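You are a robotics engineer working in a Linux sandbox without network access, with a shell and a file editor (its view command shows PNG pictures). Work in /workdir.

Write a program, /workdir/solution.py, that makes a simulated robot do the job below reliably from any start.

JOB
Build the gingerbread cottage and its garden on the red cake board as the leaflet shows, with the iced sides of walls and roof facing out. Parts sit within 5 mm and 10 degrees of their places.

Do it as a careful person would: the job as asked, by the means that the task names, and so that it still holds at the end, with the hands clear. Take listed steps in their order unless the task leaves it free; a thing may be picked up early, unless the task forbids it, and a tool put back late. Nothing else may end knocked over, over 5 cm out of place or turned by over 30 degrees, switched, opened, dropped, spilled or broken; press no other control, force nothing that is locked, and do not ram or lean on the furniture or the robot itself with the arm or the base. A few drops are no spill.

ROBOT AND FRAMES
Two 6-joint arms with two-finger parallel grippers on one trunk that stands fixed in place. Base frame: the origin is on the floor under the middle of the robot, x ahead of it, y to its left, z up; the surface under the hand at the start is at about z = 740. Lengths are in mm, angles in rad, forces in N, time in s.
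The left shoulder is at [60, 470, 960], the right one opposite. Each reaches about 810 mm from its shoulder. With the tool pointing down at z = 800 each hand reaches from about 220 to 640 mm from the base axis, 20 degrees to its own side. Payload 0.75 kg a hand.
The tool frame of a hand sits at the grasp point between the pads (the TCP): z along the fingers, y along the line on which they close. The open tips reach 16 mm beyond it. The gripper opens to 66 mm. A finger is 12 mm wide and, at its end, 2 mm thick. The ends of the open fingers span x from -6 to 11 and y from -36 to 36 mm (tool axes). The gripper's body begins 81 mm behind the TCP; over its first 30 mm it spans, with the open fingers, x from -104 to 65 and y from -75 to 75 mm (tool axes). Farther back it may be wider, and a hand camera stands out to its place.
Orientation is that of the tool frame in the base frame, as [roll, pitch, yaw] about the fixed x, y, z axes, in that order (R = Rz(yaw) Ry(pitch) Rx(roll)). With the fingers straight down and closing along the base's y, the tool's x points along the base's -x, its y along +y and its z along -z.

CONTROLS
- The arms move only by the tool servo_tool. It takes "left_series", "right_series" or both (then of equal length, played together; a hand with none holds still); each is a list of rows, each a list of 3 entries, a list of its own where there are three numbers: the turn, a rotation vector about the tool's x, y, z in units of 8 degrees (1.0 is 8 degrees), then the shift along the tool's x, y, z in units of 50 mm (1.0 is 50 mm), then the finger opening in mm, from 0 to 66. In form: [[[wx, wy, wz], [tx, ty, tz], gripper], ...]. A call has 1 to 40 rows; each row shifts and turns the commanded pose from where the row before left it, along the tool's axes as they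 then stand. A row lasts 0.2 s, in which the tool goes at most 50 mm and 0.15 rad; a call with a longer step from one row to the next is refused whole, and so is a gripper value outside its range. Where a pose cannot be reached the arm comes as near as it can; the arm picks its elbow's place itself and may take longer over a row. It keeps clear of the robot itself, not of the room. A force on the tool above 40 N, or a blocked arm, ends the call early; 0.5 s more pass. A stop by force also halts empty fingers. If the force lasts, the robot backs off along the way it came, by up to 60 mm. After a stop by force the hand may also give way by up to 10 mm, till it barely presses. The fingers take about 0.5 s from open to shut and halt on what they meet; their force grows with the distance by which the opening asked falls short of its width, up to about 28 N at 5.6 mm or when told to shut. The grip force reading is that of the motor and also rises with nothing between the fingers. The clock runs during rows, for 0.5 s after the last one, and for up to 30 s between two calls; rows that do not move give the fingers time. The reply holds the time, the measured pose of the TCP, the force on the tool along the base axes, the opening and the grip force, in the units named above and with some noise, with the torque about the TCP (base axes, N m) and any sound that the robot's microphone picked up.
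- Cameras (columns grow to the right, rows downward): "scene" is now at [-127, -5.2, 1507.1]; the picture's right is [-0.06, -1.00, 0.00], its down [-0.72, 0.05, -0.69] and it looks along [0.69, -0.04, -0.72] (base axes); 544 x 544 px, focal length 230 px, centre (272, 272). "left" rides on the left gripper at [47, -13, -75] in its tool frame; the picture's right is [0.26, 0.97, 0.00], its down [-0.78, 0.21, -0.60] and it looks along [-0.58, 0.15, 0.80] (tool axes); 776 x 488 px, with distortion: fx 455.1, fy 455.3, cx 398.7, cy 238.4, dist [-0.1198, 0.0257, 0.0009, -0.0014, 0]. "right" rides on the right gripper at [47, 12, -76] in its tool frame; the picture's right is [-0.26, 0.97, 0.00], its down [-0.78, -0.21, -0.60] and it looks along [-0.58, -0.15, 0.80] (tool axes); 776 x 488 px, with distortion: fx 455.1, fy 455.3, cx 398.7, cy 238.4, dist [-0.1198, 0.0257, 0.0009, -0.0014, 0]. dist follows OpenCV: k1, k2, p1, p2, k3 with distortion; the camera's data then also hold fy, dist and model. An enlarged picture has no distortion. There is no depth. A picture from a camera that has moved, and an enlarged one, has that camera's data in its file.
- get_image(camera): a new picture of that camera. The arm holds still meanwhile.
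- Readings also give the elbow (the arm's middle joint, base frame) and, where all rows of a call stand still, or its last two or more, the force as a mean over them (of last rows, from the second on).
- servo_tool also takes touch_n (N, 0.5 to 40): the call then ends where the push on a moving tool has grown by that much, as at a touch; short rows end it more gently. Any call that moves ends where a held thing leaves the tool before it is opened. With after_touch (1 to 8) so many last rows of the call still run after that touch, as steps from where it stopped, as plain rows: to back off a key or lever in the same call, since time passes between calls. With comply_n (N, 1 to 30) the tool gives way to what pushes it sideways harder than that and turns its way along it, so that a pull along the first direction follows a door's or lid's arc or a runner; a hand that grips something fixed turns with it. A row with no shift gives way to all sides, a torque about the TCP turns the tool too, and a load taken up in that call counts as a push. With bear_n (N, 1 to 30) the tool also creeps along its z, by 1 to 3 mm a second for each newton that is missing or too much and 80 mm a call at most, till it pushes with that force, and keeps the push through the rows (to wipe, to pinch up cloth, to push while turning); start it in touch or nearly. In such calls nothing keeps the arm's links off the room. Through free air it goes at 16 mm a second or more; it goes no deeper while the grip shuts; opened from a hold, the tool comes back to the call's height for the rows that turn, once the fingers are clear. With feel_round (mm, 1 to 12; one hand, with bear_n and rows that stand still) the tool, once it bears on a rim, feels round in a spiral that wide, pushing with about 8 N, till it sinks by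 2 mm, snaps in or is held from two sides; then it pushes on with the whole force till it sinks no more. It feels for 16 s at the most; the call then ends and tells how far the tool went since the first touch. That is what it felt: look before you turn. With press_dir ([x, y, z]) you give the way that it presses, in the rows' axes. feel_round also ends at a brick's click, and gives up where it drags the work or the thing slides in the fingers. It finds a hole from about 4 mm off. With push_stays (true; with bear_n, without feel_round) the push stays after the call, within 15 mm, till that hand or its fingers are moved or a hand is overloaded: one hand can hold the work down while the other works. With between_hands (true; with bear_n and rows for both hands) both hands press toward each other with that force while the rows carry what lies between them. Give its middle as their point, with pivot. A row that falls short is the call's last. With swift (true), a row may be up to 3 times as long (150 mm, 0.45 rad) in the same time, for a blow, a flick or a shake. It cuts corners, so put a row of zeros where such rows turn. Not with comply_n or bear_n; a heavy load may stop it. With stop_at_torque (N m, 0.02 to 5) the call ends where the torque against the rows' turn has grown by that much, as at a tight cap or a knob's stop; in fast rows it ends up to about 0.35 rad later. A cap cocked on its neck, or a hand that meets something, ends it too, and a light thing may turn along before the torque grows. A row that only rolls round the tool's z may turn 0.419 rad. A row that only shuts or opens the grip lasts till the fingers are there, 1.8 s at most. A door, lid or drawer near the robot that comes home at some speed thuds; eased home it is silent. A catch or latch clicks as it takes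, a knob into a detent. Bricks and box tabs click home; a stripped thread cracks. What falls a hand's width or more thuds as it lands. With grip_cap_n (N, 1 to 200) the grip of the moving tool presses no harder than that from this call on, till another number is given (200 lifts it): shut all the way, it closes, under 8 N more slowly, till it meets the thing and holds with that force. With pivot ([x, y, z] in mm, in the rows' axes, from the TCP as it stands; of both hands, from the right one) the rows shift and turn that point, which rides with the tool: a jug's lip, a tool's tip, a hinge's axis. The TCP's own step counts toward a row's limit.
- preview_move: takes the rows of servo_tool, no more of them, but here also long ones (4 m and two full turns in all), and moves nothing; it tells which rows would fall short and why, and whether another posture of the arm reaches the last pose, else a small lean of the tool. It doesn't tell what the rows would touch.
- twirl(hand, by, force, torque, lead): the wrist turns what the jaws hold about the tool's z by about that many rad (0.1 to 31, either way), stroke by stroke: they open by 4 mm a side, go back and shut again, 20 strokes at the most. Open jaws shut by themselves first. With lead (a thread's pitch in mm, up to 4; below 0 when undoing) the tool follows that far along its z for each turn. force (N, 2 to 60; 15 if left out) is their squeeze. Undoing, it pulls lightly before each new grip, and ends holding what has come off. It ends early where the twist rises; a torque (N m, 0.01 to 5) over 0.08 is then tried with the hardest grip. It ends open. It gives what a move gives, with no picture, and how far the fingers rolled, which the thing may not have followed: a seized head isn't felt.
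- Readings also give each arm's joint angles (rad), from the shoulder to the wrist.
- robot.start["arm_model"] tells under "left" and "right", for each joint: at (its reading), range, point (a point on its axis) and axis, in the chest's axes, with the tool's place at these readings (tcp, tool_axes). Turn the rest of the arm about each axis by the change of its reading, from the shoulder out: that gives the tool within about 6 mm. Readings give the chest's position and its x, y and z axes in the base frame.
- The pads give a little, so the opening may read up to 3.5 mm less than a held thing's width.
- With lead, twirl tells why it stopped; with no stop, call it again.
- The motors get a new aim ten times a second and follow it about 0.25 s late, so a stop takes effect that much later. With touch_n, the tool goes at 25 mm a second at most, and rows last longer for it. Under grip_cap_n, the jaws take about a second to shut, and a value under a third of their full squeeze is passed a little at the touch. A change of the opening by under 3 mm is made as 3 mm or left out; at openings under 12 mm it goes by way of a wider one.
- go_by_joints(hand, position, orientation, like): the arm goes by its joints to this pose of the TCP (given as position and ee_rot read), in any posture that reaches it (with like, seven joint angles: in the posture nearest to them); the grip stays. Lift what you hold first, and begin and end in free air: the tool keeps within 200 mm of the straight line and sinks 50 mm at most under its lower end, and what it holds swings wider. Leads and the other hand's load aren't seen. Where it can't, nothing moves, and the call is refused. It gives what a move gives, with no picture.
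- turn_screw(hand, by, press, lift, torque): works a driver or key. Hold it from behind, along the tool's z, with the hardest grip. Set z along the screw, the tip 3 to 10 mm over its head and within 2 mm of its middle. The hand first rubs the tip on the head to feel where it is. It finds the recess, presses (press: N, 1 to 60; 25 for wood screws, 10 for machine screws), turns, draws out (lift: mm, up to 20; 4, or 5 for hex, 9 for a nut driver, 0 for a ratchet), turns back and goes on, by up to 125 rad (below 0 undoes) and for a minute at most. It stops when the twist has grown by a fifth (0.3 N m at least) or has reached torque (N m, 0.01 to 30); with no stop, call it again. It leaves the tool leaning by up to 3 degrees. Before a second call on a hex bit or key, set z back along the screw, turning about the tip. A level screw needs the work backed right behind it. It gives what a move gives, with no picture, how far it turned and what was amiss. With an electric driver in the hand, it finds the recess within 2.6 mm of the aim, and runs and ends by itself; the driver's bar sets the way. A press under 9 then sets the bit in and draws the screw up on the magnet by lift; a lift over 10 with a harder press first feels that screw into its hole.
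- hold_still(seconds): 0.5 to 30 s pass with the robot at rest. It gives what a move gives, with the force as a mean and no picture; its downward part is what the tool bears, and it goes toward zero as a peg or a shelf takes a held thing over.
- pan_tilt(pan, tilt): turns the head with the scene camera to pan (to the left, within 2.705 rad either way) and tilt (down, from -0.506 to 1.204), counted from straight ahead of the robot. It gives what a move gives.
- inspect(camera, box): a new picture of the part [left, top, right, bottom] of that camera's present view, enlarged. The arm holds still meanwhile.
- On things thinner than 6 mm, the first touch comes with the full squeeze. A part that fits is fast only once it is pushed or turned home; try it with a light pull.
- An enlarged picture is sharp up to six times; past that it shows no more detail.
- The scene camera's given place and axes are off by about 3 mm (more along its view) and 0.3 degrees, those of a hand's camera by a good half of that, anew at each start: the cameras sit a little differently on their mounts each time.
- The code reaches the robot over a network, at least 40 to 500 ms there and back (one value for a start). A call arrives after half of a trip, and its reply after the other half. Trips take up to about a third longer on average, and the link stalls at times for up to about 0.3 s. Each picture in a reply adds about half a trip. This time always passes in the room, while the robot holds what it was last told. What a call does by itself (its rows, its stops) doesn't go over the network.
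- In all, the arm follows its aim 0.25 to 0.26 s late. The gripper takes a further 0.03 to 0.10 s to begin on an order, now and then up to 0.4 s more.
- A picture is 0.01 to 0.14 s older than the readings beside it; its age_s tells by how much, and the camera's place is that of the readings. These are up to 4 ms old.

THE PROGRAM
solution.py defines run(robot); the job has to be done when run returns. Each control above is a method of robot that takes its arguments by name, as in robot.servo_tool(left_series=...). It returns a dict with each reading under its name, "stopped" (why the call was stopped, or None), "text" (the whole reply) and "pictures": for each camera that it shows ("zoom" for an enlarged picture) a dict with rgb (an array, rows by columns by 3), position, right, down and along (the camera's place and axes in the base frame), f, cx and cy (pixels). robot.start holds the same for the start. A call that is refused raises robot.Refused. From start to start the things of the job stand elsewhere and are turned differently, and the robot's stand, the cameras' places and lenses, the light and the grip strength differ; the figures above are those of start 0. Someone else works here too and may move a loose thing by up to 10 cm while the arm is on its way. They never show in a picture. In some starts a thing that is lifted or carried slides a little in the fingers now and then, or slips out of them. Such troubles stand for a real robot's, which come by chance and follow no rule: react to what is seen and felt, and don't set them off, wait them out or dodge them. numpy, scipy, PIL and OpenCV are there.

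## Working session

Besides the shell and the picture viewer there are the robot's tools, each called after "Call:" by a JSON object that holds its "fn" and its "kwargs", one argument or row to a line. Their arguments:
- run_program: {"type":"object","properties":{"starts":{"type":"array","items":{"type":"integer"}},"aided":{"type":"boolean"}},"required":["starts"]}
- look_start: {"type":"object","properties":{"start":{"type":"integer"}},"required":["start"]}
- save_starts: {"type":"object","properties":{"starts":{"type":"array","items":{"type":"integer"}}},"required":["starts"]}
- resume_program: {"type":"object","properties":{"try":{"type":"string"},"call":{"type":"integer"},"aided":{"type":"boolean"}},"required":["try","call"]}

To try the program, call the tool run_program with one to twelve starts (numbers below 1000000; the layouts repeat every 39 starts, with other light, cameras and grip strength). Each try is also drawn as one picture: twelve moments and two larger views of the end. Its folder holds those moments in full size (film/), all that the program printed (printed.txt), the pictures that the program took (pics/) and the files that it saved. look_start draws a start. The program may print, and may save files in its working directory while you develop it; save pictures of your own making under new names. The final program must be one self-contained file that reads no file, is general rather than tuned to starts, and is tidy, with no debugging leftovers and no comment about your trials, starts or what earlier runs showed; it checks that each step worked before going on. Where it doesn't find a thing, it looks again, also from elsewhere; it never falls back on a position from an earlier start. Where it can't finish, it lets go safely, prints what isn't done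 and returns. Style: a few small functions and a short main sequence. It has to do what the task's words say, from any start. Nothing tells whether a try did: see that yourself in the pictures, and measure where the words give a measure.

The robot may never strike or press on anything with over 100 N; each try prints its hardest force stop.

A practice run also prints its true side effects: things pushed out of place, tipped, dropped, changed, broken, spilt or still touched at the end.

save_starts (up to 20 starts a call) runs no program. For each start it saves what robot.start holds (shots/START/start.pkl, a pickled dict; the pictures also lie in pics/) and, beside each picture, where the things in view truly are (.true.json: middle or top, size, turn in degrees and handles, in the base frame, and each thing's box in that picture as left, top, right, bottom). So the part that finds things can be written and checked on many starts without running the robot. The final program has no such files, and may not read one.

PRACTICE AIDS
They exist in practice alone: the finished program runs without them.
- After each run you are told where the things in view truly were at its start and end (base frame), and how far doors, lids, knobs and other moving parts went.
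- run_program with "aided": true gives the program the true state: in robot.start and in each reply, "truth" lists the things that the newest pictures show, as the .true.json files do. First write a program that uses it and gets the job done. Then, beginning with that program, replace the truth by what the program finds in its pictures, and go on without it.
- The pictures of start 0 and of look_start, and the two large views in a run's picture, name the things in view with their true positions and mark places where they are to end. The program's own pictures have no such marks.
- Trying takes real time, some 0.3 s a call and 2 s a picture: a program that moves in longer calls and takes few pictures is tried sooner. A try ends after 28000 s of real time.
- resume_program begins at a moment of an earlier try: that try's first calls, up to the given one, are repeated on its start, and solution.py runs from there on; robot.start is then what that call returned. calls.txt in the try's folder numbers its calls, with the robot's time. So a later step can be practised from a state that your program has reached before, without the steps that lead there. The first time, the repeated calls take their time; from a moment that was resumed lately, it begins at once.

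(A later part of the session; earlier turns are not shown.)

```bash
cd /workdir && cat src/c_vision.py src/d_hand.py
```

```text
# ---------------------------------------------------------------- the model and its pictures

SURE, DOUBTFUL = 0.52, 0.33


class Body:
    """A thing in the model; local is its pose in its parent's frame."""

    def __init__(self, name, shape=None, parent=None, local=np.eye(4), sharp=True):
        self.name, self.shape, self.parent, self.local, self.sharp = name, shape, parent, local, sharp

    @property
    def pose(self):
        return self.parent.pose @ self.local if self.parent else self.local

    @property
    def centre(self):
        return apply(self.pose, self.shape.middle)

    def put(self, where, parent):
        self.parent, self.local = parent, inv(parent.pose) @ where if parent else where

    def rides_on(self, other):
        return self is other or (self.parent is not None and self.parent.rides_on(other))

    def twists(self):
        """The body's six freedoms in its own frame, as rows of (shift, turn)."""
        return np.diag([1, 1, 1] + [np.radians(1)] * 3)

    def nudge(self, step):
        self.local = self.local @ pose(Rotation.from_rotvec(np.radians(step[3:])).as_matrix(), step[:3])


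def tones(rgb):
    """Brightness and two hues, on a log scale so that their steps ignore the light."""
    mix = np.array([[1, 1, 1], [3, -3, 0], [0, 3, -3]], np.float32) / 3
    return cv2.GaussianBlur(cv2.transform(np.log(rgb + np.float32(25)), mix), (0, 0), 0.9)


def near_clipped(edges, face, near=5.0):
    """Cuts the faces' edges at a plane just ahead of the camera."""
    behind = edges[:, :, 2] < near
    cut = behind[:, 0] != behind[:, 1]
    a, b = edges[cut, 0], edges[cut, 1]
    crossings = a + (b - a) * ((near - a[:, 2]) / (b[:, 2] - a[:, 2]))[:, None]
    stubs = np.stack([np.where(behind[cut, :1], b, a), crossings], 1)
    whole = ~behind.any(1)
    return (np.concatenate([edges[whole], stubs, crossings.reshape(-1, 2, 3)]),
            np.concatenate([face[whole], face[cut], face[cut][::2]]))


def runs(starts, counts):
    """For ranges of integers: which range each member belongs to, and the members."""
    which = np.repeat(np.arange(len(counts)), counts)
    return which, np.arange(len(which)) + (starts - np.cumsum(counts) + counts)[which]


def rasterise(corners, face, planes, width, height):
    """The nearest face at each pixel, as nearness * 2 ** 16 + its number + 1."""
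    (u0, v0), (u1, v1) = corners.transpose(1, 2, 0)
    top, bottom = np.ceil(np.sort([v0, v1], 0) - 0.5).clip(0, height).astype(int)
    edge, row = runs(top, bottom - top)
    column = np.ceil(u0[edge] + (row + 0.5 - v0[edge]) * (u1 - u0)[edge] / (v1 - v0)[edge] - 0.5)
    crossings = np.sort((face[edge] * height + row) * (width + 1) + column.clip(0, width).astype(int))
    line, first = np.divmod(crossings[::2], width + 1)
    span, column = runs(first, crossings[1::2] - crossings[::2])
    face, row = np.divmod(line, height)
    a, b, c = planes[face].T * 1e9
    nearness = (a[span] * column + (a / 2 + b * (row + 0.5) + c)[span]).astype(int)
    keys = np.zeros(height * width, int)
    np.maximum.at(keys, (row * width)[span] + column, (nearness << 16) + (face + 1)[span])
    return keys.reshape(height, width)


class View:
    """A picture together with the body of the camera that took it."""

    def __init__(self, camera, picture):
        self.camera, self.rgb = camera, picture['rgb']
        self.focal, self.centre = picture['f'], np.array([picture['cx'], picture['cy']])
        self.size = np.array(self.rgb.shape[1::-1]) // 8 * 8
        self.rgb = self.rgb[:self.size[1], :self.size[0]]

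    def pixels(self, points):
        local = apply(inv(self.camera.pose), points)
        return local[..., :2] / local[..., 2:] * self.focal + self.centre

    def rays(self, pixels):
        """Directions to these pixels, one unit long along the camera's axis."""
        slopes = (np.asarray(pixels, float) - self.centre) / self.focal
        return np.concatenate([slopes, np.ones_like(slopes[..., :1])], -1) @ self.camera.pose[:3, :3].T

    def spots(self, pixels, depths):
        return self.camera.pose[:3, 3] + self.rays(pixels + 0.5) * depths[pixels[..., 1], pixels[..., 0], None]

    def may_show(self, body):
        corners = self.rays([(0, 0), (self.size[0], 0), self.size, (0, self.size[1])])
        walls = unit(np.cross(corners, np.roll(corners, -1, 0)))
        return (walls @ (body.centre - self.camera.pose[:3, 3])).min() > -body.shape.radius

    def render(self, bodies, scale):
        """The model as this camera sees it: depth keys, and each face's colour and owner."""
        seen_from = inv(self.camera.pose)
        edges, faces, planes, colours, owners = [], [], [], [[WOOD]], [-1]
        for number, body in enumerate(bodies):
            shape, world = body.shape, body.pose
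            local = seen_from @ world
            normals = shape.normals @ local[:3, :3].T
            offsets = (normals * apply(local, shape.anchors)).sum(1)
            front = (offsets < -1e-3)[shape.face]
            edges.append(apply(local, shape.edges[front]))
            faces.append(shape.face[front] + len(owners) - 1)
            planes.append(normals / np.minimum(offsets, -1e-3)[:, None])
            colours.append(shape.colours * (1 - p('shade', 0.3) * (shape.colour != DARK) * (1 - shape.normals @ world[2, :3]))[:, None])
            owners += [number] * len(normals)
        edges, faces = near_clipped(np.concatenate(edges), np.concatenate(faces))
        focal, (cx, cy) = self.focal / scale, self.centre / scale
        planes = np.concatenate(planes) @ np.array([[1, 0, -cx], [0, 1, -cy], [0, 0, focal]]) / focal
        keys = rasterise(edges[..., :2] / edges[..., 2:] * focal + (cx, cy), faces, planes, *self.size // scale)
        return keys, np.concatenate(colours).astype(np.float32), np.array(owners)

    def depths(self, bodies):
        """At each pixel, how far along the camera's axis the model or else the table lies."""
        falls = -self.rays(np.indices(self.size).T + 0.5)[..., 2].clip(max=-0.01)
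        return np.minimum(1e9 / (self.render(bodies, 1)[0] >> 16).clip(1), (self.camera.pose[2, 3] - TABLE) / falls)


def camera_pose(picture):
    return frame(picture['along'], np.array(picture['right']), picture['position'])


class Camera(Body):
    """Takes enlarged pictures of a ball of space."""

    def __init__(self, robot, name, parent, local):
        super().__init__(name, None, parent, local)
        self.robot, self.whole = robot, View(self, robot.start['pictures'][name])

    def box(self, centre, radius):
        depth = max(apply(inv(self.pose), centre)[2], 1)
        size, half = self.whole.size, max(radius * self.whole.focal / depth, 20)
        half = np.minimum(half * size / size[1], size / 2)
        middle = self.whole.pixels(centre).clip(half, size - half)
        return np.concatenate([middle - half, middle + half])

    def snap(self, centre, radius):
        reply = self.robot.inspect(camera=self.name, box=self.box(centre, radius).tolist())
        return View(self, reply['pictures']['zoom'])

    def foresee(self, centre, radius):
        """The view that snap would give, without its picture."""
        box = self.box(centre, radius)
        zoom = self.whole.size[0] / (box[2] - box[0])
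        cx, cy = (self.whole.centre - box[:2]) * zoom
        return View(self, {'rgb': self.whole.rgb, 'f': self.whole.focal * zoom, 'cx': cx, 'cy': cy})


class Outline:
    """Points on the model's visible edges in one view, to be matched with its picture."""

    def __init__(self, view, bodies, scale, most=260):
        bodies = [body for body in bodies if view.may_show(body)] or bodies
        keys, colours, owners = view.render(bodies, scale // 2)
        size = tuple(view.size // scale)
        drawn = cv2.resize(colours[keys & 0xFFFF], size, interpolation=cv2.INTER_AREA)
        self.drawn = tones(drawn)
        self.real = tones(cv2.resize(view.rgb, size, interpolation=cv2.INTER_AREA))
        nearest = cv2.dilate(keys.astype(float), np.ones((5, 5)))[::2, ::2].astype(int)
        slopes = np.stack(np.gradient(self.drawn, axis=(1, 0)), 2)
        owner = owners[nearest & 0xFFFF]
        on_edge = (slopes ** 2).sum((2, 3)) > 0.05 ** 2
        on_edge &= cv2.morphologyEx((keys & 0xFFFF).astype(np.uint16), cv2.MORPH_GRADIENT,
                                    np.ones((2, 2)))[1::2, 1::2] > 0
        on_edge &= np.array([body.sharp for body in bodies] + [False])[owner]
        on_edge[:4], on_edge[-4:], on_edge[:, :4], on_edge[:, -4:] = False, False, False, False
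        rows, columns = np.nonzero(on_edge)
        crowd = np.bincount(owner[rows, columns], minlength=1)[owner[rows, columns]]
        keep = RANDOM.random(len(rows)) * crowd < most * np.sqrt(crowd / most).clip(1)
        rows, columns = rows[keep], columns[keep]
        self.view, self.bodies, self.scale, self.owner = view, bodies, scale, owner[rows, columns]
        self.spots = np.column_stack([columns, rows]).astype(np.float32)
        self.slopes = slopes[rows, columns]
        self.normals = np.linalg.eigh(self.slopes @ self.slopes.swapaxes(1, 2))[1][..., 1]
        self.depths = 1e9 / (nearest[rows, columns] >> 16)

    def flow(self, free):
        """How far each point moves in the picture for one sigma of each freedom."""
        camera = self.view.camera.pose
        rays = self.view.rays((self.spots + 0.5) * self.scale)
        points, slopes = camera[:3, 3] + rays * self.depths[:, None], rays @ camera[:3, :2]
        columns = []
        for node, sigma in free.items():
            rides = np.array([body.rides_on(node) for body in self.bodies], float)[self.owner]
            rides -= self.view.camera.rides_on(node)
            twists, at = node.twists() * np.array(sigma)[:, None], node.pose
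            motion = twists[:, :3] + np.cross(twists[:, 3:], apply(inv(at), points)[:, None])
            motion = motion @ (at[:3, :3].T @ camera[:3, :3]) * (rides / self.depths)[:, None, None]
            columns.append(motion[..., :2] - motion[..., 2:] * slopes[:, None])
        return np.concatenate(columns, 1) * self.view.focal / self.scale

    def rates(self, free):
        """The part of the flow that goes across the edges."""
        return np.einsum('nkd,nd->nk', self.flow(free), self.normals)

    def profiles(self, image, reach):
        line = self.spots[:, None] + np.arange(-reach, reach + 1, dtype=np.float32)[:, None] * self.normals[:, None]
        return np.diff(cv2.remap(image, line, None, cv2.INTER_LINEAR, borderMode=cv2.BORDER_REPLICATE), axis=1)

    def likeness(self, reach):
        """For each point and each shift across its edge, the match from -1 to 1."""
        if not len(self.spots):
            return np.zeros((0, 2 * reach + 1))
        drawn = self.profiles(self.drawn, 3) * np.hanning(8)[1:-1, None]
        real = np.lib.stride_tricks.sliding_window_view(self.profiles(self.real, reach + 3), 6, 1)
        real = real * np.hanning(8)[1:-1]
        return (2 * np.einsum('nkc,nsck->ns', drawn, real)
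                / ((drawn ** 2).sum((1, 2))[:, None] + (real ** 2).sum((2, 3)) + 0.002))

    def scorer(self, flow):
        """A function that rates many trial steps by the edges that they bring into line."""
        flow = flow.astype(np.float32)
        moving = np.nonzero(abs(flow).max((1, 2)) > 0.02)[0]
        use = moving[::len(moving) // 250 + 1]
        real = np.stack(np.gradient(self.real, axis=(1, 0)), 2).reshape(*self.real.shape[:2], 6)
        real, drawn = np.pad(real, ((1, 1), (1, 1), (0, 0))), self.slopes[use].reshape(-1, 6)
        limit, power = np.array(real.shape[1::-1]) - 1, (drawn ** 2).sum(1) + 0.001

        def score(steps):
            spots = self.spots[use] + np.tensordot(steps.astype(np.float32), flow[use], (1, 1)) + 1.5
            spots = spots.clip(0, limit).astype(int)
            found = real.reshape(-1, 6).take(spots[..., 1] * real.shape[1] + spots[..., 0], 0)
            match = 2 * np.einsum('knc,nc->kn', found, drawn) / (np.einsum('knc,knc->kn', found, found) + power)
            return (match.clip(0) ** 2).sum(1) * len(moving) / max(len(use), 1)
        return score


def rough_step(outlines, free, offset):
    """Searches the freedoms of each body in turn, widely at first and then round the best trials."""
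    step = np.zeros(len(offset))
    flows = [outline.flow(free) for outline in outlines]
    for k in range(len(free)):
        own, scorers = slice(6 * k, 6 * k + 6), []
        for outline, flow in zip(outlines, flows):
            scorers.append(outline.scorer(flow[:, own]))
        best = np.zeros((1, 6))
        for width, count in ((1.2, 700), (0.4, 250), (0.2, 200), (0.1, 150), (0.05, 100)):
            trials = best[np.arange(count) % len(best)]
            trials = np.vstack([best, trials + width * RANDOM.normal(size=(count, 6))])
            merit = sum(score(trials) for score in scorers) - 0.5 * ((trials + offset[own]) ** 2).sum(1)
            best = trials[np.argsort(-merit)[:count // 30]]
        step[own] = best[0]
        for outline, flow in zip(outlines, flows):
            outline.spots = outline.spots + np.tensordot(flow[:, own], best[0], (1, 0)).astype(np.float32)
    return step


def fine_step(outlines, free, offset, reach):
    """Robust least squares on the edges' shifts. Gives the step and each point's match."""
    rates = np.concatenate([o.rates(free) for o in outlines])
    curves = np.concatenate([o.likeness(reach) for o in outlines])
    slack = np.concatenate([0.6 * o.view.focal / o.scale / o.depths for o in outlines])
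    shifts, rows, step = np.arange(-reach, reach + 1), np.arange(len(rates)), np.zeros(len(offset))
    for window in np.hypot.outer(np.geomspace(reach / 1.5, 0.7, 7), slack):
        expected = rates @ step
        peak = (curves - 0.15 * ((shifts[:, None] - expected) / (window + 1)).T ** 2)[:, 1:-1].argmax(1) + 1
        before, match, after = (curves[rows, peak + d] for d in (-1, 0, 1))
        found = shifts[peak] + ((after - before) / (2 * (2 * match - before - after).clip(0.02))).clip(-1, 1)
        match = match * np.exp(-0.5 * ((found - expected) / (1.3 * window)) ** 2)
        weights = (match - 0.3).clip(0) / (1 + slack ** 2 / 2)
        information = rates.T * weights @ rates + np.eye(len(step))
        step = np.linalg.solve(information, rates.T @ (weights * found) - offset)
    return step, match


class Fit:
    """Moves the free bodies, each within its six sigmas, till the model matches the views."""

    def __init__(self, views, bodies, sought, steady={}, rough=(8, 4)):
        self.views, self.free = views, sought | steady
        self.sigmas = np.concatenate(list(self.free.values()))
        self.offset = np.zeros(len(self.sigmas))
        for scale in rough:
            self.advance(rough_step([Outline(v, bodies, scale) for v in views], sought, self.offset))
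        for scale, reach in ((4, 5), (2, 5), (2, 3)):
            outlines = [Outline(v, bodies, scale) for v in views]
            step, self.matches = fine_step(outlines, self.free, self.offset, reach)
            self.advance(step)
        self.matched, self.state = self.matches > 0.55, snapshot(self.free)
        self.owners = np.concatenate([np.array(o.bodies)[o.owner] for o in outlines])
        self.sources = np.concatenate([[o.view] * len(o.owner) for o in outlines])

    def advance(self, step):
        self.offset += step
        for node, part in zip(self.free, (step * self.sigmas).reshape(-1, 6)):
            node.nudge(part)

    def support(self, body):
        """The share of a body's visible edges that the pictures bear out."""
        own = self.owners == body
        return self.matched[own].sum() / (own.sum() + 10)

    def evidence(self, body):
        return (self.matches[self.owners == body] - 0.5).sum()

    def agreement(self, view):
        own = self.sources == view
        return (self.matched[own].sum() + 30) / (own.sum() + 50)

    def trust(self, body):
        return min([self.support(body)] + [self.agreement(view) for view in self.views])


def snapshot(nodes):
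    return {node: dict(vars(node)) for node in nodes}


def restore(state):
    for node, values in state.items():
        vars(node).update(values)
        node.nudge(np.zeros(6))


def careful_fit(views, bodies, sought, subject, steady={}):
    """Fits, and searches again more widely as long as the pictures don't bear the result out."""
    start, fits = snapshot(sought | steady), []
    for width in (1, 2, 3, 4):
        restore(start)
        fits.append(Fit(views, bodies, {node: width * np.array(sigma) for node, sigma in sought.items()}, steady))
        if fits[-1].trust(subject) > SURE:
            break
    best = max(fits, key=lambda fit: fit.trust(subject) + fit.matched.mean() + p('stay', 0.12) * (fit is fits[0]))
    restore(best.state)
    return best


def colour_map(view, bodies, colour):
    """For each pixel, from -1 to 1, how much better this colour explains it than the model or another colour does."""
    keys, colours, _ = view.render(bodies, 1)
    real, light = tones(view.rgb), view.rgb.mean(2, np.float32, keepdims=True)

    def misfit(paint):
        paint = np.float32(paint)
        return (real - tones(paint * light / paint.mean(-1, keepdims=True)))[..., 1:]

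    rivals = {WHITE, WOOD, PINK, PURPLE, YELLOW, RED} - {colour, RED if colour == CHERRY else colour}
    drawn, own, *others = [misfit(paint) for paint in (colours[keys & 0xFFFF], colour, *rivals)]
    own, *others = norm(np.array([own, drawn, *others]) - np.median(drawn, (0, 1)), axis=3)
    return ((np.min(others, 0) - own) / 0.06).clip(-1, 1)


def patches(image):
    """The pixels of each patch in a colour map, the largest patch first."""
    mask = cv2.morphologyEx(np.uint8(image > 0.3), cv2.MORPH_OPEN, np.ones((3, 3)))
    count, labels = cv2.connectedComponents(cv2.dilate(mask, np.ones((3, 3))))
    return sorted((np.argwhere(labels == k)[:, ::-1] for k in range(1, count)), key=len, reverse=True)


class Silhouette:
    """Rates poses of a shape's heart by how much of its main colour and of white it covers in the views."""

    def __init__(self, views, bodies, shape):
        points, face = shape.skin
        self.views, self.points, self.normals = views, points - shape.heart, shape.normals[face]
        self.scatter = 8 + shape.radius / 2
        self.white = (shape.colours[face] == WHITE).all(1).astype(int)
        self.maps = [np.stack([colour_map(view, bodies, colour) for colour in (shape.colour, WHITE)]) for view in views]
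        self.depths = [view.depths(bodies) for view in views]

    def cover(self, poses, rigour=1):
        """The rigour tells how much other colours count against a pose."""
        total = 0
        for view, maps, depths in zip(self.views, self.maps, self.depths):
            local = inv(view.camera.pose) @ poses
            points = apply(local, self.points)
            pixels = (points[..., :2] / points[..., 2:] * view.focal + view.centre).clip(0, view.size - 1).astype(int)
            columns, rows = np.moveaxis(pixels, 2, 0)
            facing = (-unit(local[:, None, :3, 3]) @ local[:, :3, :3] @ self.normals.T)[:, 0].clip(0)
            seen = points[..., 2] < depths[rows, columns] + 2
            total += (facing * seen * maps[self.white, rows, columns].clip(-rigour)).mean(1)
        return total

    def guesses(self, spot, count=160):
        """Poses near a spot that cover the colours well, the best first."""
        poses = pose(Rotation.random(20 * count, RANDOM).as_matrix(), spot + RANDOM.normal(size=(20 * count, 3)) * self.scatter)
        poses = poses[np.argsort(-self.cover(poses, 0))[:count]]
        for rigour, reach in ((0.1, 1), (0.4, 0.6), (0.7, 0.3)):
            merits = self.cover(poses, rigour)
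            for width in np.geomspace(reach, reach / 4, 50):
                steps = RANDOM.normal(size=(2, count, 3)) * width * RANDOM.random((2, count, 1))
                trials = poses @ pose(Rotation.from_rotvec(steps[0]).as_matrix(), 12 * steps[1])
                trials[merits < 0.5 * merits.max(), :3, 3] = poses[merits.argmax(), :3, 3]
                rivals = self.cover(trials, rigour)
                poses[rivals > merits], merits = trials[rivals > merits], np.maximum(merits, rivals)
        return poses[np.argsort(-merits)[:(merits > 0.75 * merits.max()).sum() + 1]]


# ---------------------------------------------------------------- hands

LOWEST = np.array([-2.9, -1.7, 0.52, -2.9, 0.25, -2.9])
HIGHEST = np.array([2.9, 1.18, 2.95, 2.9, 2.08, 2.9])
AT_EASE = np.array([0.3, 0.15, 0.45, 0.3, 0.45, 0.3])
SCATTER = np.array([1.6, 2.5, 3.5, 2, 2.5, 2.3]) / 1000
BIAS_SIGMA = np.array([0.5, 0.6, 0.6, 1.2, 1.2, 1.2])
PAD = np.array([3, 0, 12])
GRIP_FORCE, WIDE_OPEN = 18, 66


def pose_reading(reply, side):
    return pose(Rotation.from_euler('xyz', reply[side + '_ee_rot']).as_matrix(), reply[side + '_position'])


def joint_readings(reply, side):
    """An arm's joint angles, refined by the steadier reading of its tool's position."""
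    joints = np.delete(reply[side + '_joint angles'], 2)
    here, *beside = tool_pose(side, joints + np.eye(7, 6, -1) / 1000)[:, :3, 3]
    return joints + np.linalg.pinv((beside - here).T) @ (reply[side + '_position'] - here) / 1000


class Hand(Body):
    """An arm's tool. Its true joint angles are the readings plus a bias that is found by sight."""

    def __init__(self, robot, side):
        super().__init__(side, palm_shape(side), sharp=False)
        self.robot, self.side, self.other = robot, side, None
        self.load, self.hold = None, None
        self.bias, self.doubt = np.zeros(6), 3.0
        self.fingers = [Body('finger', shape, self, sharp=not root)
                        for sign in (1, -1) for root, shape in enumerate(finger_shapes(sign))]
        self.limbs = [Body('limb', Shape(box(-25, x, -25, 25, -20, 320, DARK), 12), sharp=False) for x in (80, 25)]
        self.pinch = Body('pinch', None, self, shift(*PAD))
        mount = inv(pose_reading(robot.start, side)) @ camera_pose(robot.start['pictures'][side])
        self.camera = Camera(robot, side, self, mount)
        self.read(robot.start)
        self.aim, self.lead, self.jaws = self.joints, np.zeros(6), WIDE_OPEN

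    def read(self, reply):
        self.joints, self.opening = joint_readings(reply, self.side), reply[self.side + '_opening']
        self.show(self.angles, self.opening)

    @property
    def angles(self):
        return self.joints + self.bias

    def show(self, angles, opening):
        """Sets the model of the arm to these true angles and this opening."""
        self.limbs[0].local, self.limbs[1].local, self.local = links(self.side, angles)
        for finger, sign in zip(self.fingers, (1, 1, -1, -1)):
            finger.local = shift(y=sign * opening / 2)

    def level_load(self):
        """A flat part can only slide and swivel between the pads."""
        x, _, z, at = self.pinch.local[:3].T * (1, 0, 1)
        self.pinch.local = frame(z, x, at)

    def pieces(self):
        return [self] + self.fingers + self.limbs

    def twists(self):
        steps = inv(self.local) @ tool_pose(self.side, self.angles + np.eye(6) * np.radians(0.01))
        return 100 * np.hstack([steps[:, :3, 3], rotation_vector(steps)])

    def nudge(self, step):
        self.bias = self.bias + np.radians(step)
        self.show(self.angles, self.opening)

    @cached_property
    def feelers(self):
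        """Points on the shut gripper, densest at its tips, and the side to which each opens."""
        finger = np.vstack([body.shape.cloud for body in self.fingers[:2]])
        finger = np.vstack([thinned(finger[finger[:, 2] > -12], 4), thinned(finger[finger[:, 2] <= -12], 10)])
        groups = [finger, finger * (1, -1, 1), thinned(self.shape.cloud, 18)]
        points, sides = np.vstack(groups), np.repeat([Y, -Y, 0 * Y], [len(group) for group in groups], 0)
        order = np.argsort(-points[:, 2])
        return points[order], sides[order]

    def hull(self, tools, openings, share=slice(None)):
        """The gripper's points at these tool poses, from the tips back, and the margin that each has to keep."""
        points, sides = self.feelers[0][share], self.feelers[1][share]
        return apply(tools, points + np.multiply.outer(openings, sides) / 2), 0.08 * norm(points - PAD, axis=1)

    def angles_for(self, tools):
        angles = joints_for(self.side, tools)
        if np.isnan(angles).any():
            raise Setback(f'too far for the {self.side} arm')
        return angles

    def strain(self, tools):
        """How hard each tool pose is on the joints; infinite where the arm can't take it."""
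        joints = joints_for(self.side, tools) - self.bias
        slack = np.minimum(joints - LOWEST, HIGHEST - joints) / AT_EASE
        return np.where((slack > 0).all(-1), ((1 - slack).clip(0) ** 2).sum(-1), np.inf)

    def play(self, aims):
        """Commands these joint angles, one a row."""
        poses = tool_pose(self.side, np.array([self.aim, *aims]))
        steps = inv(poses[:-1]) @ poses[1:]
        rows = [[spin.tolist(), move.tolist(), float(self.jaws)]
                for spin, move in zip(rotation_vector(steps) / np.radians(8), steps[:, :3, 3] / 50)]
        self.aim = aims[-1]
        for first in range(0, len(rows), 40):
            reply = self.robot.servo_tool(**{self.side + '_series': rows[first:first + 40]}, grip_cap_n=GRIP_FORCE)
            self.read(reply)
            self.other.read(reply)
            if reply['stopped'] or 'out of reach' in reply['text']:
                self.aim, self.lead = self.joints, np.zeros(6)
                raise Setback(reply['stopped'] or f'the {self.side} arm fell short')

    def follow(self, path, pace):
        """Goes along true joint angles at pace mm a row. Each joint's aim leads it by the play of its friction."""
        aims = [self.aim]
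        for step in np.diff([self.angles, *path], axis=0):
            reach = norm((apply(tool_pose(self.side, aims[-1]), -HAND * Z) - SHOULDER[self.side])[:2])
            lead = np.array([4.2, max(0.026 * reach, 8), 5.8, 2, 1, 5]) / 1000
            lead = (self.lead * (step != 0) + 10 * step).clip(-lead, lead)
            aims.append(aims[-1] + step + lead - self.lead)
            self.lead = lead
        poses = tool_pose(self.side, np.array(aims))
        distances, degrees = gap(poses[:-1], poses[1:])
        progress = np.cumsum([0, *np.maximum(distances, 6 * degrees) / pace])
        self.doubt = max(self.doubt, min(self.doubt + progress[-1] * pace / 250, 1))
        count = int(progress[-1] + min(progress[-1], 3)) + 1
        speeds = np.minimum(np.minimum(np.arange(count) + 1, count - np.arange(count)), 3)
        rows = np.cumsum([*speeds, 0]) / speeds.sum() * progress[-1]
        self.play(np.column_stack([np.interp(rows, progress, joint) for joint in np.transpose(aims)]))

    def steer(self, target, pace=10):
        """Goes straight to a true tool pose."""
        distance, degrees = gap(self.pose, target)
        path = self.angles_for(straight(self.pose, target, int(distance / 8 + degrees / 2) + 2))
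        if abs(np.diff(path, axis=0)).max() > 0.5:
            raise Setback(f'the {self.side} arm has no straight way')
        self.follow(path[1:], pace)

    def home_in(self, target, points=PAD[None], lax=0 * Z):
        """Brings these points of the tool exactly to a pose, less so along the lax direction.

        The last millimetres are made with as few joints as will do, since each adds its scatter.
        """
        if gap(self.pose, target)[0] > 6:
            self.steer(target)
        choices = np.array(list(itertools.product((0, 1), repeat=6)))
        for _ in range(4):
            tools = tool_pose(self.side, self.angles + np.eye(7, 6, -1) * SCATTER)
            offsets = (apply(tools, points) - apply(target, points)) @ (np.eye(3) - 0.7 * np.outer(lax, lax))
            error, *beside = np.hstack([offsets.reshape(7, -1) / len(points) ** 0.5, 30 * rotation_vector(inv(target) @ tools)])
            rates = (beside - error) * choices[..., None]
            steps = -np.linalg.solve(rates @ rates.swapaxes(1, 2) + 0.003 * np.eye(6), (rates @ error)[..., None])
            left = ((error + (steps * rates).sum(1)) ** 2).sum(1) + (rates ** 2).sum((1, 2))
            if left.min() > left[0] - 0.25:
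                break
            self.follow([self.angles + steps[left.argmin(), :, 0] * SCATTER], 12)

    def grip(self, opening):
        if opening != self.jaws:
            self.jaws = opening
            self.play([self.aim] * (2 if opening else 6))
```

```bash
cd /workdir && cat src/e_plan.py src/g_skills.py
```

```text
# ---------------------------------------------------------------- parts and their grasps

Hold = namedtuple('Hold', 'hand tool width opening')
Plan = namedtuple('Plan', 'cost hold meeting taker', defaults=(None, None, None))
STANDOFF, LIFT, HOVER = 55, 45, 30
DETOUR = 3


class Grasps(namedtuple('Grasps', 'tools widths openings flaws')):
    """Tool poses in a part's frame, with the part's width there, the opening to come with, and a cost."""

    def hold(self, hand, k):
        return Hold(hand, self.tools[k], self.widths[k], self.openings[k])


def alike_grasps(tools, width, gape, flaws):
    return Grasps(tools, *np.broadcast_arrays(width, width + gape, flaws + np.zeros(len(tools))))


def joined(*grasps):
    return Grasps(*map(np.concatenate, zip(*grasps)))


def pinches(shape, spots, closing, width, flaws=0.0, rolls=(0,), gape=16):
    """Pinches at these spots of a part, from all sides."""
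    leans = turn(closing, np.arange(0, 360, 15))[:, None] @ frame(-Z, np.cross(Z, closing)) @ turn(Z, rolls)
    leans = leans.reshape(-1, 4, 4) @ shift(*-PAD)
    tools = np.concatenate([shift(*spot) @ leans for spot in spots])
    flaws = np.repeat(flaws + norm(np.array(spots) - shape.middle, axis=1) / 80, len(leans))
    x, y, z = abs(apply(inv(tools), thinned(shape.cloud, 4)) - PAD + 90 * Z).transpose(2, 0, 1)
    between = (x < 38 - z / 3) & (z < 96)
    fits = np.where(between, (z > 62) & (y < width / 2 + 1.2), z > 26).all(1)
    return alike_grasps(tools[fits], width, gape, flaws[fits])


def edge_pinches(x, heights, width, gape):
    """Pinches across the edges of a cookie, for when it lies flat."""
    tools = [turn(Z, side) @ shift(across, 2.3 - 5 * np.sin(np.radians(abs(lean))), z) @ turn(X, lean)
             @ frame(Y, up * Z) @ shift(-PAD[0], 0, -16)
             for side, across, z, lean, up in itertools.product((0, 180), {x, -x}, heights, range(-30, 31, 15), (1, -1))]
    return alike_grasps(np.array(tools), width, gape, 5)


def cookie_grasps(shape, *edges):
    spots, inset = insets([loop[:, ::2] for loop in shape.faces[0][0]], 1)
    rings = [thinned(spots[abs(inset - depth) < 0.6], 3 + shape.radius / 5) for depth in (5, 9, 14, 20)]
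    return joined(edge_pinches(*edges), *[pinches(shape, np.insert(ring, 1, 0, 1), Y, 6, flaw, rolls=(0, 180))
                                          for ring, flaw in zip(rings, (1.2, 0.5, 0.15, 0)) if len(ring)])


def chimney_grasps(shape):
    spots = np.array([(0, 0, 20), (0, 0, 25), (6, 0, 24), (-6, 0, 24)])
    return joined(pinches(shape, spots, Y, 25), pinches(shape, spots[:, [1, 0, 2]], X, 31))


def lollipop_grasps(shape):
    ball = [pinches(shape, [52.5 * Z], unit(Y + slant * Z), 21, abs(slant), gape=gape)
            for slant, gape in ((0, 16), (0, 7), (0.4, 12), (-0.4, 12))]
    return joined(*ball, pinches(shape, [24 * Z, 33 * Z], Y, 5, 0.5, gape=11))


def gumdrop_grasps(shape):
    spots, flaws = np.outer([5, 9, 11.5, 14], Z), np.array([0.4, 0, 0.1, 0.6])
    return joined(pinches(shape, spots, Y, 17.5, flaws), pinches(shape, spots, Y, 17.5, flaws + 0.6, gape=7))


def handles(places, width):
    """Pinches from above on what stands at these places of a plate."""
    leans = (turn(X, [-10, 0, 10])[:, None] @ turn(Y, [-20, -10, 0, 10, 20])).reshape(-1, 1, 4, 4) @ turn(Z, [0, 180])
    leans = shift(z=5) @ leans.reshape(-1, 4, 4) @ frame(-Z, X) @ shift(*-PAD)
    tools = np.concatenate([place @ leans for place in places])
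    return alike_grasps(tools, width, 16, 10 * (1 + tools[:, 2, 2]))


class Site(Body):
    """Where a part can be put: the length, direction and play of the way in, and the parts that bear it there."""

    def __init__(self, plate, local, stroke, way_out=Z, play=1.3, bearers=()):
        super().__init__('site', None, plate, local)
        self.stroke, self.way_out, self.play, self.bearers = stroke, way_out, play, bearers

    def seat(self, height=0):
        """The part's pose at this height over its seat, which moves along with the bearers."""
        offsets = [body.centre - apply(body.site.pose, body.shape.middle) for body in self.bearers]
        return shift(*np.mean(offsets or [0 * Z], 0)) @ self.pose @ shift(*height * self.way_out)


class Part(Body):
    """A part with its site, holders where it can change hands, and the turns that leave it alike."""

    def __init__(self, name, shape, grasps, site, stopovers=(), alike=1, leeway=(1.5, 1.5, 1, 2, 2, 2)):
        super().__init__(name, shape)
        self.grasps, self.site, self.stopovers, self.leeway = grasps, site, stopovers, leeway
        self.turns, self.is_round = turn(Z, np.arange(alike) * 360 / alike), alike > 2


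# ---------------------------------------------------------------- planning

class Obstacles:
    def __init__(self, bodies):
        points = np.concatenate([apply(body.pose, body.shape.cloud) for body in bodies])
        self.tree = cKDTree(points, 32, balanced_tree=False)

    def room(self, points, margins, most=12):
        """The least room, up to the most that matters, that sets of points have beyond their margins."""
        distances = self.tree.query(points, eps=0.1, distance_upper_bound=most + np.max(margins))[0]
        return (np.minimum(distances, points[..., 2] - TABLE) - margins).min(-1).clip(max=most)


def crowding(room, least):
    return np.where(room > least, 1.5 * (1 - room / 12) ** 2, np.inf)


def access(hand, poses, grasps, way_out, obstacles, least=2.5):
    """For each pose of a part and each grasp, the cost of getting the fingers there and of taking the way out."""
    tools = shift(*3 * unit(way_out)) @ poses[:, None] @ grasps.tools
    costs = np.max([hand.strain(t) for t in (tools, tools @ shift(z=-STANDOFF), shift(*way_out) @ tools)], 0)
    rooms = np.full((2,) + costs.shape, 12.0)
    stations = [(0, tools, grasps.widths), (0, tools, grasps.openings),
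                (1, tools @ shift(z=-25), grasps.openings), (1, shift(*20 * unit(way_out)) @ tools, grasps.widths)]
    for share in (slice(0, 24), slice(24, None, 9), slice(25, None, 2)):
        for k, station, openings in stations:
            live = np.nonzero(np.isfinite(costs) & (rooms.min(0) > least))
            room = obstacles.room(*hand.hull(station[live], openings[live[1]], share))
            rooms[k][live] = np.minimum(rooms[k][live], room)
    return costs + crowding(rooms, least).mean(0) + grasps.flaws


def favoured(costs, count):
    """Draws indices, those with low costs most often."""
    odds = np.exp((costs.min() - costs) / 0.5)
    return RANDOM.choice(len(costs), count, p=odds / odds.sum())


def cheapest(plans):
    return min(plans, key=lambda plan: plan.cost)


class Planner:
    """Finds the holds by which a part gets to a site: one hold, or several with hand-overs between."""

    def __init__(self, part, site, hands, obstacles, meeting):
        self.part, self.site, self.hands, self.obstacles, self.meeting = part, site, hands, obstacles, meeting

    def seating(self, hand, grasps, least=2.5):
        seat = self.site.seat()
        way_out = (self.site.seat(self.site.stroke + HOVER) - seat)[:3, 3]
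        return access(hand, seat @ self.part.turns, grasps, way_out, self.obstacles, least)

    @cached_property
    def endings(self):
        return {hand: self.seating(hand, self.part.grasps).min(0) for hand in self.hands}

    def from_rest(self, where, way_out):
        options, grasps = [], self.part.grasps
        for hand in self.hands:
            costs = access(hand, where @ self.part.turns, grasps, way_out, self.obstacles)
            starts = grasps._replace(tools=self.part.turns[costs.argmin(0)] @ grasps.tools, flaws=costs.min(0))
            options.append((hand, starts, starts.flaws + self.endings[hand]))
        return self.best(options)

    def from_hold(self, hand):
        """A plan from a hand's present hold. Where it has no hand-over, its tool is turned to suit the seat."""
        tool, width = inv(self.part.pose) @ hand.pose, hand.hold.width
        start = alike_grasps(tool[None], width, hand.hold.opening - width, 0)
        costs = self.seating(hand, start, least=1.2)
        return self.best([(hand, start._replace(tools=self.part.turns[costs.argmin()] @ start.tools), costs.min(0))])

    def best(self, options):
        plans = [Plan(direct.min(), starts.hold(hand, direct.argmin())) for hand, starts, direct in options]
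        for count, (hand, starts, _) in itertools.product((1, 2), options):
            if cheapest(plans).cost > DETOUR * count + starts.flaws.min() + 1:
                plans.append(self.relay(hand, starts, count))
        return cheapest(plans)

    def relay(self, hand, starts, count, tries=2500):
        """The best of many random chains of holds with this many hand-overs."""
        grasps, hands, best = self.part.grasps, [hand, hand.other, hand][:count + 1], Plan(np.inf)
        stages = [starts] + [grasps] * (count - 1) + [grasps._replace(flaws=self.endings[hands[-1]])]
        if not all(np.isfinite(stage.flaws).any() for stage in stages):
            return best
        for k, stage in enumerate(stages):
            picks = favoured(stage.flaws, tries)
            stages[k] = Grasps(*(column[picks] for column in stage))
            stages[k].tools[:] = RANDOM.choice(self.part.turns if k else [np.eye(4)], tries) @ stages[k].tools
        meetings, strains = zip(*[self.meet(hands[k], inv(stages[k].tools) @ stages[k + 1].tools) for k in range(count)])
        costs = DETOUR * count + sum(strains) + sum(stage.flaws for stage in stages)
        for n in np.argsort(costs)[:700]:
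            if costs[n] + 0.3 >= best.cost:
                break
            holds = [stage.hold(hand, n) for stage, hand in zip(stages, hands)]
            cost = costs[n] + sum(self.closeness(meetings[k][n], *holds[k:k + 2]) for k in range(count))
            best = cheapest([best, Plan(cost, holds[0], meetings[0][n], holds[1])])
        return best

    def meet(self, giver, offsets):
        """For each offset from the giving to the taking tool, an easy and low pose of the giver, and its cost."""
        places = self.meeting + RANDOM.uniform((-30, -60, 0), (40, 60, 120), (4000, 3)) + self.part.shape.radius * Z
        pool = pose(Rotation.random(len(places), RANDOM).as_matrix(), places)
        own = giver.strain(pool) + (pool[:, 2, 2] + 0.4).clip(0) + (places[:, 2] - places[:, 2].min()) / 150
        choices = favoured(own, (len(offsets), 30))
        takers = pool[choices] @ offsets[:, None]
        strain = np.maximum(giver.other.strain(takers), giver.other.strain(takers @ shift(z=-STANDOFF)))
        strain += own[choices] + (takers[..., 2, 2] + 0.4).clip(0) + 3 * (offsets[:, None, 2, 2] - 0.2).clip(0)
        return pool[choices[np.arange(len(offsets)), strain.argmin(1)]], strain.min(1)

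    def closeness(self, meeting, giver, taker):
        """The cost of two grippers' nearness to each other and to other things at a hand-over."""
        where = meeting @ inv(giver.tool)
        given, margins = giver.hand.hull(meeting, (giver.width + giver.opening) / 2)
        taken, _ = taker.hand.hull(where @ taker.tool, (taker.width + taker.opening) / 2)
        room = (cKDTree(given).query(taken, distance_upper_bound=30)[0] - margins).min().clip(max=12)
        if room > 4 and self.obstacles.room(np.stack([given, taken]), margins + 15).min() > 0:
            return crowding(min(room, self.obstacles.room(apply(where, self.part.shape.cloud[::5]), 12)), 4)
        return np.inf


def sweep(corners):
    """Closely spaced joint angles along a path through these corners."""
    levers = np.array([600, 600, 450, 250, 250, 150])
    return np.concatenate([np.linspace(a, b, int(norm((b - a) * levers) / 15) + 2)[1:]
                           for a, b in zip(corners, corners[1:])])


def route(hand, goal, obstacles):
    """A path to these true joint angles that keeps the gripper, the forearm and the load clear."""
    points, margins = hand.hull(np.eye(4), hand.opening)
    if hand.load:
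        load = apply(inv(hand.pose) @ hand.load.pose, thinned(hand.load.shape.cloud, 7))
        points, margins = np.vstack([points, load]), np.append(margins, np.full(len(load), 2))
    bone = np.outer(np.linspace(0, FOREARM, 9), Z)
    margins = np.append(margins, np.full(len(bone), 30))

    def room(angles):
        _, fore, tool = links(hand.side, angles)
        return obstacles.room(np.vstack([apply(tool, points), apply(fore, bone)]), margins, 26)

    start, at_start, at_goal = hand.angles, room(hand.angles), room(goal)
    for attempt in range(400):
        lifts = RANDOM.uniform(0, min(0.05 * attempt, 0.7), (2, 1)) * np.eye(6)[1]
        vias = np.array([start, goal]) - lifts + RANDOM.normal(size=(2, 6)) * (attempt > 12) * RANDOM.uniform(0, 0.3)
        path = sweep([start, *vias.clip(np.minimum(LOWEST, goal), np.maximum(HIGHEST, goal)), goal])
        steps = np.arange(len(path))
        need = np.minimum(at_start - 4 + 2 * steps, at_goal - 4 + 2 * steps[::-1]).clip(max=25 - attempt / 30)
        if all(room(path[k]) >= need[k] for k in RANDOM.permutation(steps)):
            return path
    raise Setback(f'no free way for the {hand.side} arm')


# ---------------------------------------------------------------- skills

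IN_REACH = 440


def foot(part, site):
    """The points of a part that go into a site first."""
    heights = part.shape.cloud @ site.way_out
    return thinned(part.shape.cloud[heights < heights.min() + 5], 6)


def misfit(part, site):
    """How high each point of a part's foot is over its seat, and how far the foot is off its way in."""
    points = foot(part, site)
    offsets = apply(inv(upright_seat(part, site)) @ part.pose, points) - points
    heights = offsets @ site.way_out
    return heights, norm(offsets - np.outer(heights, site.way_out), axis=1).max()


def upright_seat(part, site, height=0):
    """The pose at this height over a seat; a round part keeps its turn about its own axis."""
    seat = site.seat(height)
    return frame(seat[:3, 2], part.pose[:3, 0], seat[:3, 3]) if part.is_round else seat


def is_seated(bench, part, site):
    middle = shift(*part.shape.middle)
    distances, degrees = gap(site.pose @ part.turns @ middle, part.pose @ middle)
    aligned = part.pose[2, 2] > 0.98 if part.is_round else degrees.min() < 8
    return not bench.holder(part) and distances.min() < 3.5 and aligned


def see(bench, part, hands):
    if bench.look(part, hands).support(part) < DOUBTFUL:
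        raise Setback(f'the {part.name} is not where it was thought to be')


def close_on(bench, part, hold, onlookers=()):
    """Brings open fingers round a part by sight and shuts them."""
    hand, play = hold.hand, min((hold.opening - hold.width) / 4, 2)
    hand.hold = hold
    hand.grip(hold.opening)
    bench.travel(hand, part.pose @ hold.tool @ shift(z=-STANDOFF))
    standoff = hand.pose
    try:
        for back in (22, *(14, 12) * (play < 2), 0, 0, 0):
            see(bench, part, [hand, *onlookers])
            distance, degrees = gap(hand.pose @ shift(*PAD), part.pose @ hold.tool @ shift(*PAD))
            if distance < play and degrees < 4:
                break
            hand.home_in(part.pose @ hold.tool @ shift(z=-back))
        hand.grip(0)
        if not hold.width - 4 < hand.opening < hold.width + 3:
            raise Setback(f'the fingers missed the {part.name}')
    except Setback:
        hand.grip(hold.opening)
        hand.steer(standoff)
        raise


def take(bench, part, hold, onlookers=()):
    close_on(bench, part, hold, onlookers)
    hand = hold.hand
    hand.load, hand.pinch.local = part, shift(*PAD)
    part.put(hand.pose @ inv(hold.tool), hand.pinch)


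def let_go(hand):
    """Opens the fingers and draws them away."""
    hand.load = None
    hand.grip(hand.hold.opening)
    hand.steer(hand.pose @ shift(z=-STANDOFF))


def pick_up(bench, part, hold):
    way_out, part.home = bench.way_out(part), (part.parent, part.local)
    take(bench, part, hold)
    hold.hand.steer(shift(*way_out) @ hold.hand.pose)


def hand_over(bench, part, meeting, hold):
    giver = hold.hand.other
    bench.travel(giver, meeting)
    see(bench, part, [giver])
    take(bench, part, hold, [giver])
    let_go(giver)


def ease_in(bench, part, hand, site):
    """Lines a part up over a site and lowers it in steps, with a look and a correction at each."""
    def tool_at(height):
        return upright_seat(part, site, height) @ inv(part.pose) @ hand.pose

    def look():
        see(bench, part, hands)
        return misfit(part, site)

    bench.travel(hand, tool_at(site.stroke + HOVER))
    hands, stalls = bench.watch(part, tool_at(site.stroke / 2)), 0
    try:
        heights, aside = look()
        for above in (12, 6, 4, 4, 4, 4, 4):
            points = apply(inv(hand.pose) @ part.pose, foot(part, site))
            hand.home_in(tool_at(site.stroke + above), points, site.pose[:3, :3] @ site.way_out)
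            heights, aside = look()
            if aside < site.play and heights.mean() < site.stroke + 8:
                break
        while heights.mean() > 2 or heights.max() > 4.5:
            height, before = max(heights.mean() - 22, -1), heights.mean()
            hand.steer(tool_at(height), pace=5)
            heights, aside = look()
            stalls += heights.mean() > min(height + 4, before - 2)
            if stalls > 2 or aside > 4:
                raise Setback(f'the {part.name} has caught on its way in')
    except Setback:
        hand.steer(tool_at(site.stroke + HOVER))
        raise
    part.put(part.pose, site.parent)
    let_go(hand)
    see(bench, part, hands)


def notice_losses(bench):
    """Fingers that have shut fully have lost their part. It is first looked for where it came from."""
    for hand in bench.hands:
        if hand.load and hand.opening < 1.5:
            if hand.load.rides_on(hand):
                hand.load.parent, hand.load.local = hand.load.home
            hand.load = None
            hand.steer(shift(z=30) @ hand.pose)


def advance(bench, part, site):
    """Takes a part one stage nearer to a site."""
    holder = bench.holder(part)
    plan, site = bench.plan(part, site)
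    bench.park(plan.hold.hand.other)
    if not holder:
        return pick_up(bench, part, plan.hold)
    part.put(holder.pose @ inv(plan.hold.tool), holder.pinch)
    return hand_over(bench, part, plan.meeting, plan.taker) if plan.taker else ease_in(bench, part, holder, site)


def install(bench, part, site):
    """Works on a part till it is seen to sit in a site."""
    for _ in range(14):
        try:
            notice_losses(bench)
            bench.find(part)
            if is_seated(bench, part, site):
                return
            advance(bench, part, site)
        except bench.troubles as trouble:
            print(f'Trying again: {trouble}.')
    raise Setback(f'the {part.name} could not be set in its place')


def drag(bench, plate, goal):
    hold = bench.handle(plate, goal)
    hand, give = hold.hand, 8 * unit((goal - plate.pose)[:3, 3])
    bench.park(hand.other)
    close_on(bench, plate, hold)
    start = hand.pose
    try:
        hand.steer(shift(*give) @ goal @ inv(plate.pose) @ start, pace=6)
        hand.steer(shift(*-give) @ hand.pose)
    finally:
        plate.local = shift(*(hand.pose - start)[:2, 3]) @ plate.local
        let_go(hand)


def slide(bench, plate, goal):
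    """Slides a plate over the table to a goal, once the loose parts in its way have been put up."""
    for _ in range(6):
        if gap(plate.pose, goal)[0] < 20:
            return
        ways = np.linspace(0, (goal - plate.pose)[:3, 3], 10)
        for part in bench.parts:
            if part.parent is bench.table and bench.lies_on(plate, part.centre - ways, margin=5).any():
                install(bench, part, next(filter(bench.is_free, part.stopovers), part.site))
        with suppress(*bench.troubles):
            drag(bench, plate, goal)
        bench.park(*bench.hands)
        bench.find_plate(plate)
    print(f'The {plate.name} would not slide to its place.')


def draw_near(bench, plate):
    slide(bench, plate, shift(min(IN_REACH - plate.pose[0, 3], 0)) @ plate.pose)


def push_back(bench, plate):
    slide(bench, plate, plate.site.pose)


def build(bench):
    """Follows the leaflet. The board and the rack are drawn near for the work and put back before its end."""
    def install_all(parts):
        for part in parts:
            install(bench, part, part.site)

    for part in bench.parts:
        with suppress(Setback):
            bench.find(part)
    draw_near(bench, bench.board)
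    install_all(bench.parts[:2])
    draw_near(bench, bench.rack)
    install_all(bench.parts[2:-2])
    push_back(bench, bench.rack)
    push_back(bench, bench.board)
    install_all(bench.parts[-2:])
    bench.park(*bench.hands)
    install_all(bench.parts)


def run(robot):
    bench = Bench(robot)
    try:
        bench.survey()
        for hand in bench.hands:
            bench.calibrate(hand)
        build(bench)
    except bench.troubles as trouble:
        print(f'Stopped: {trouble}.')
    bench.park(*bench.hands)
```

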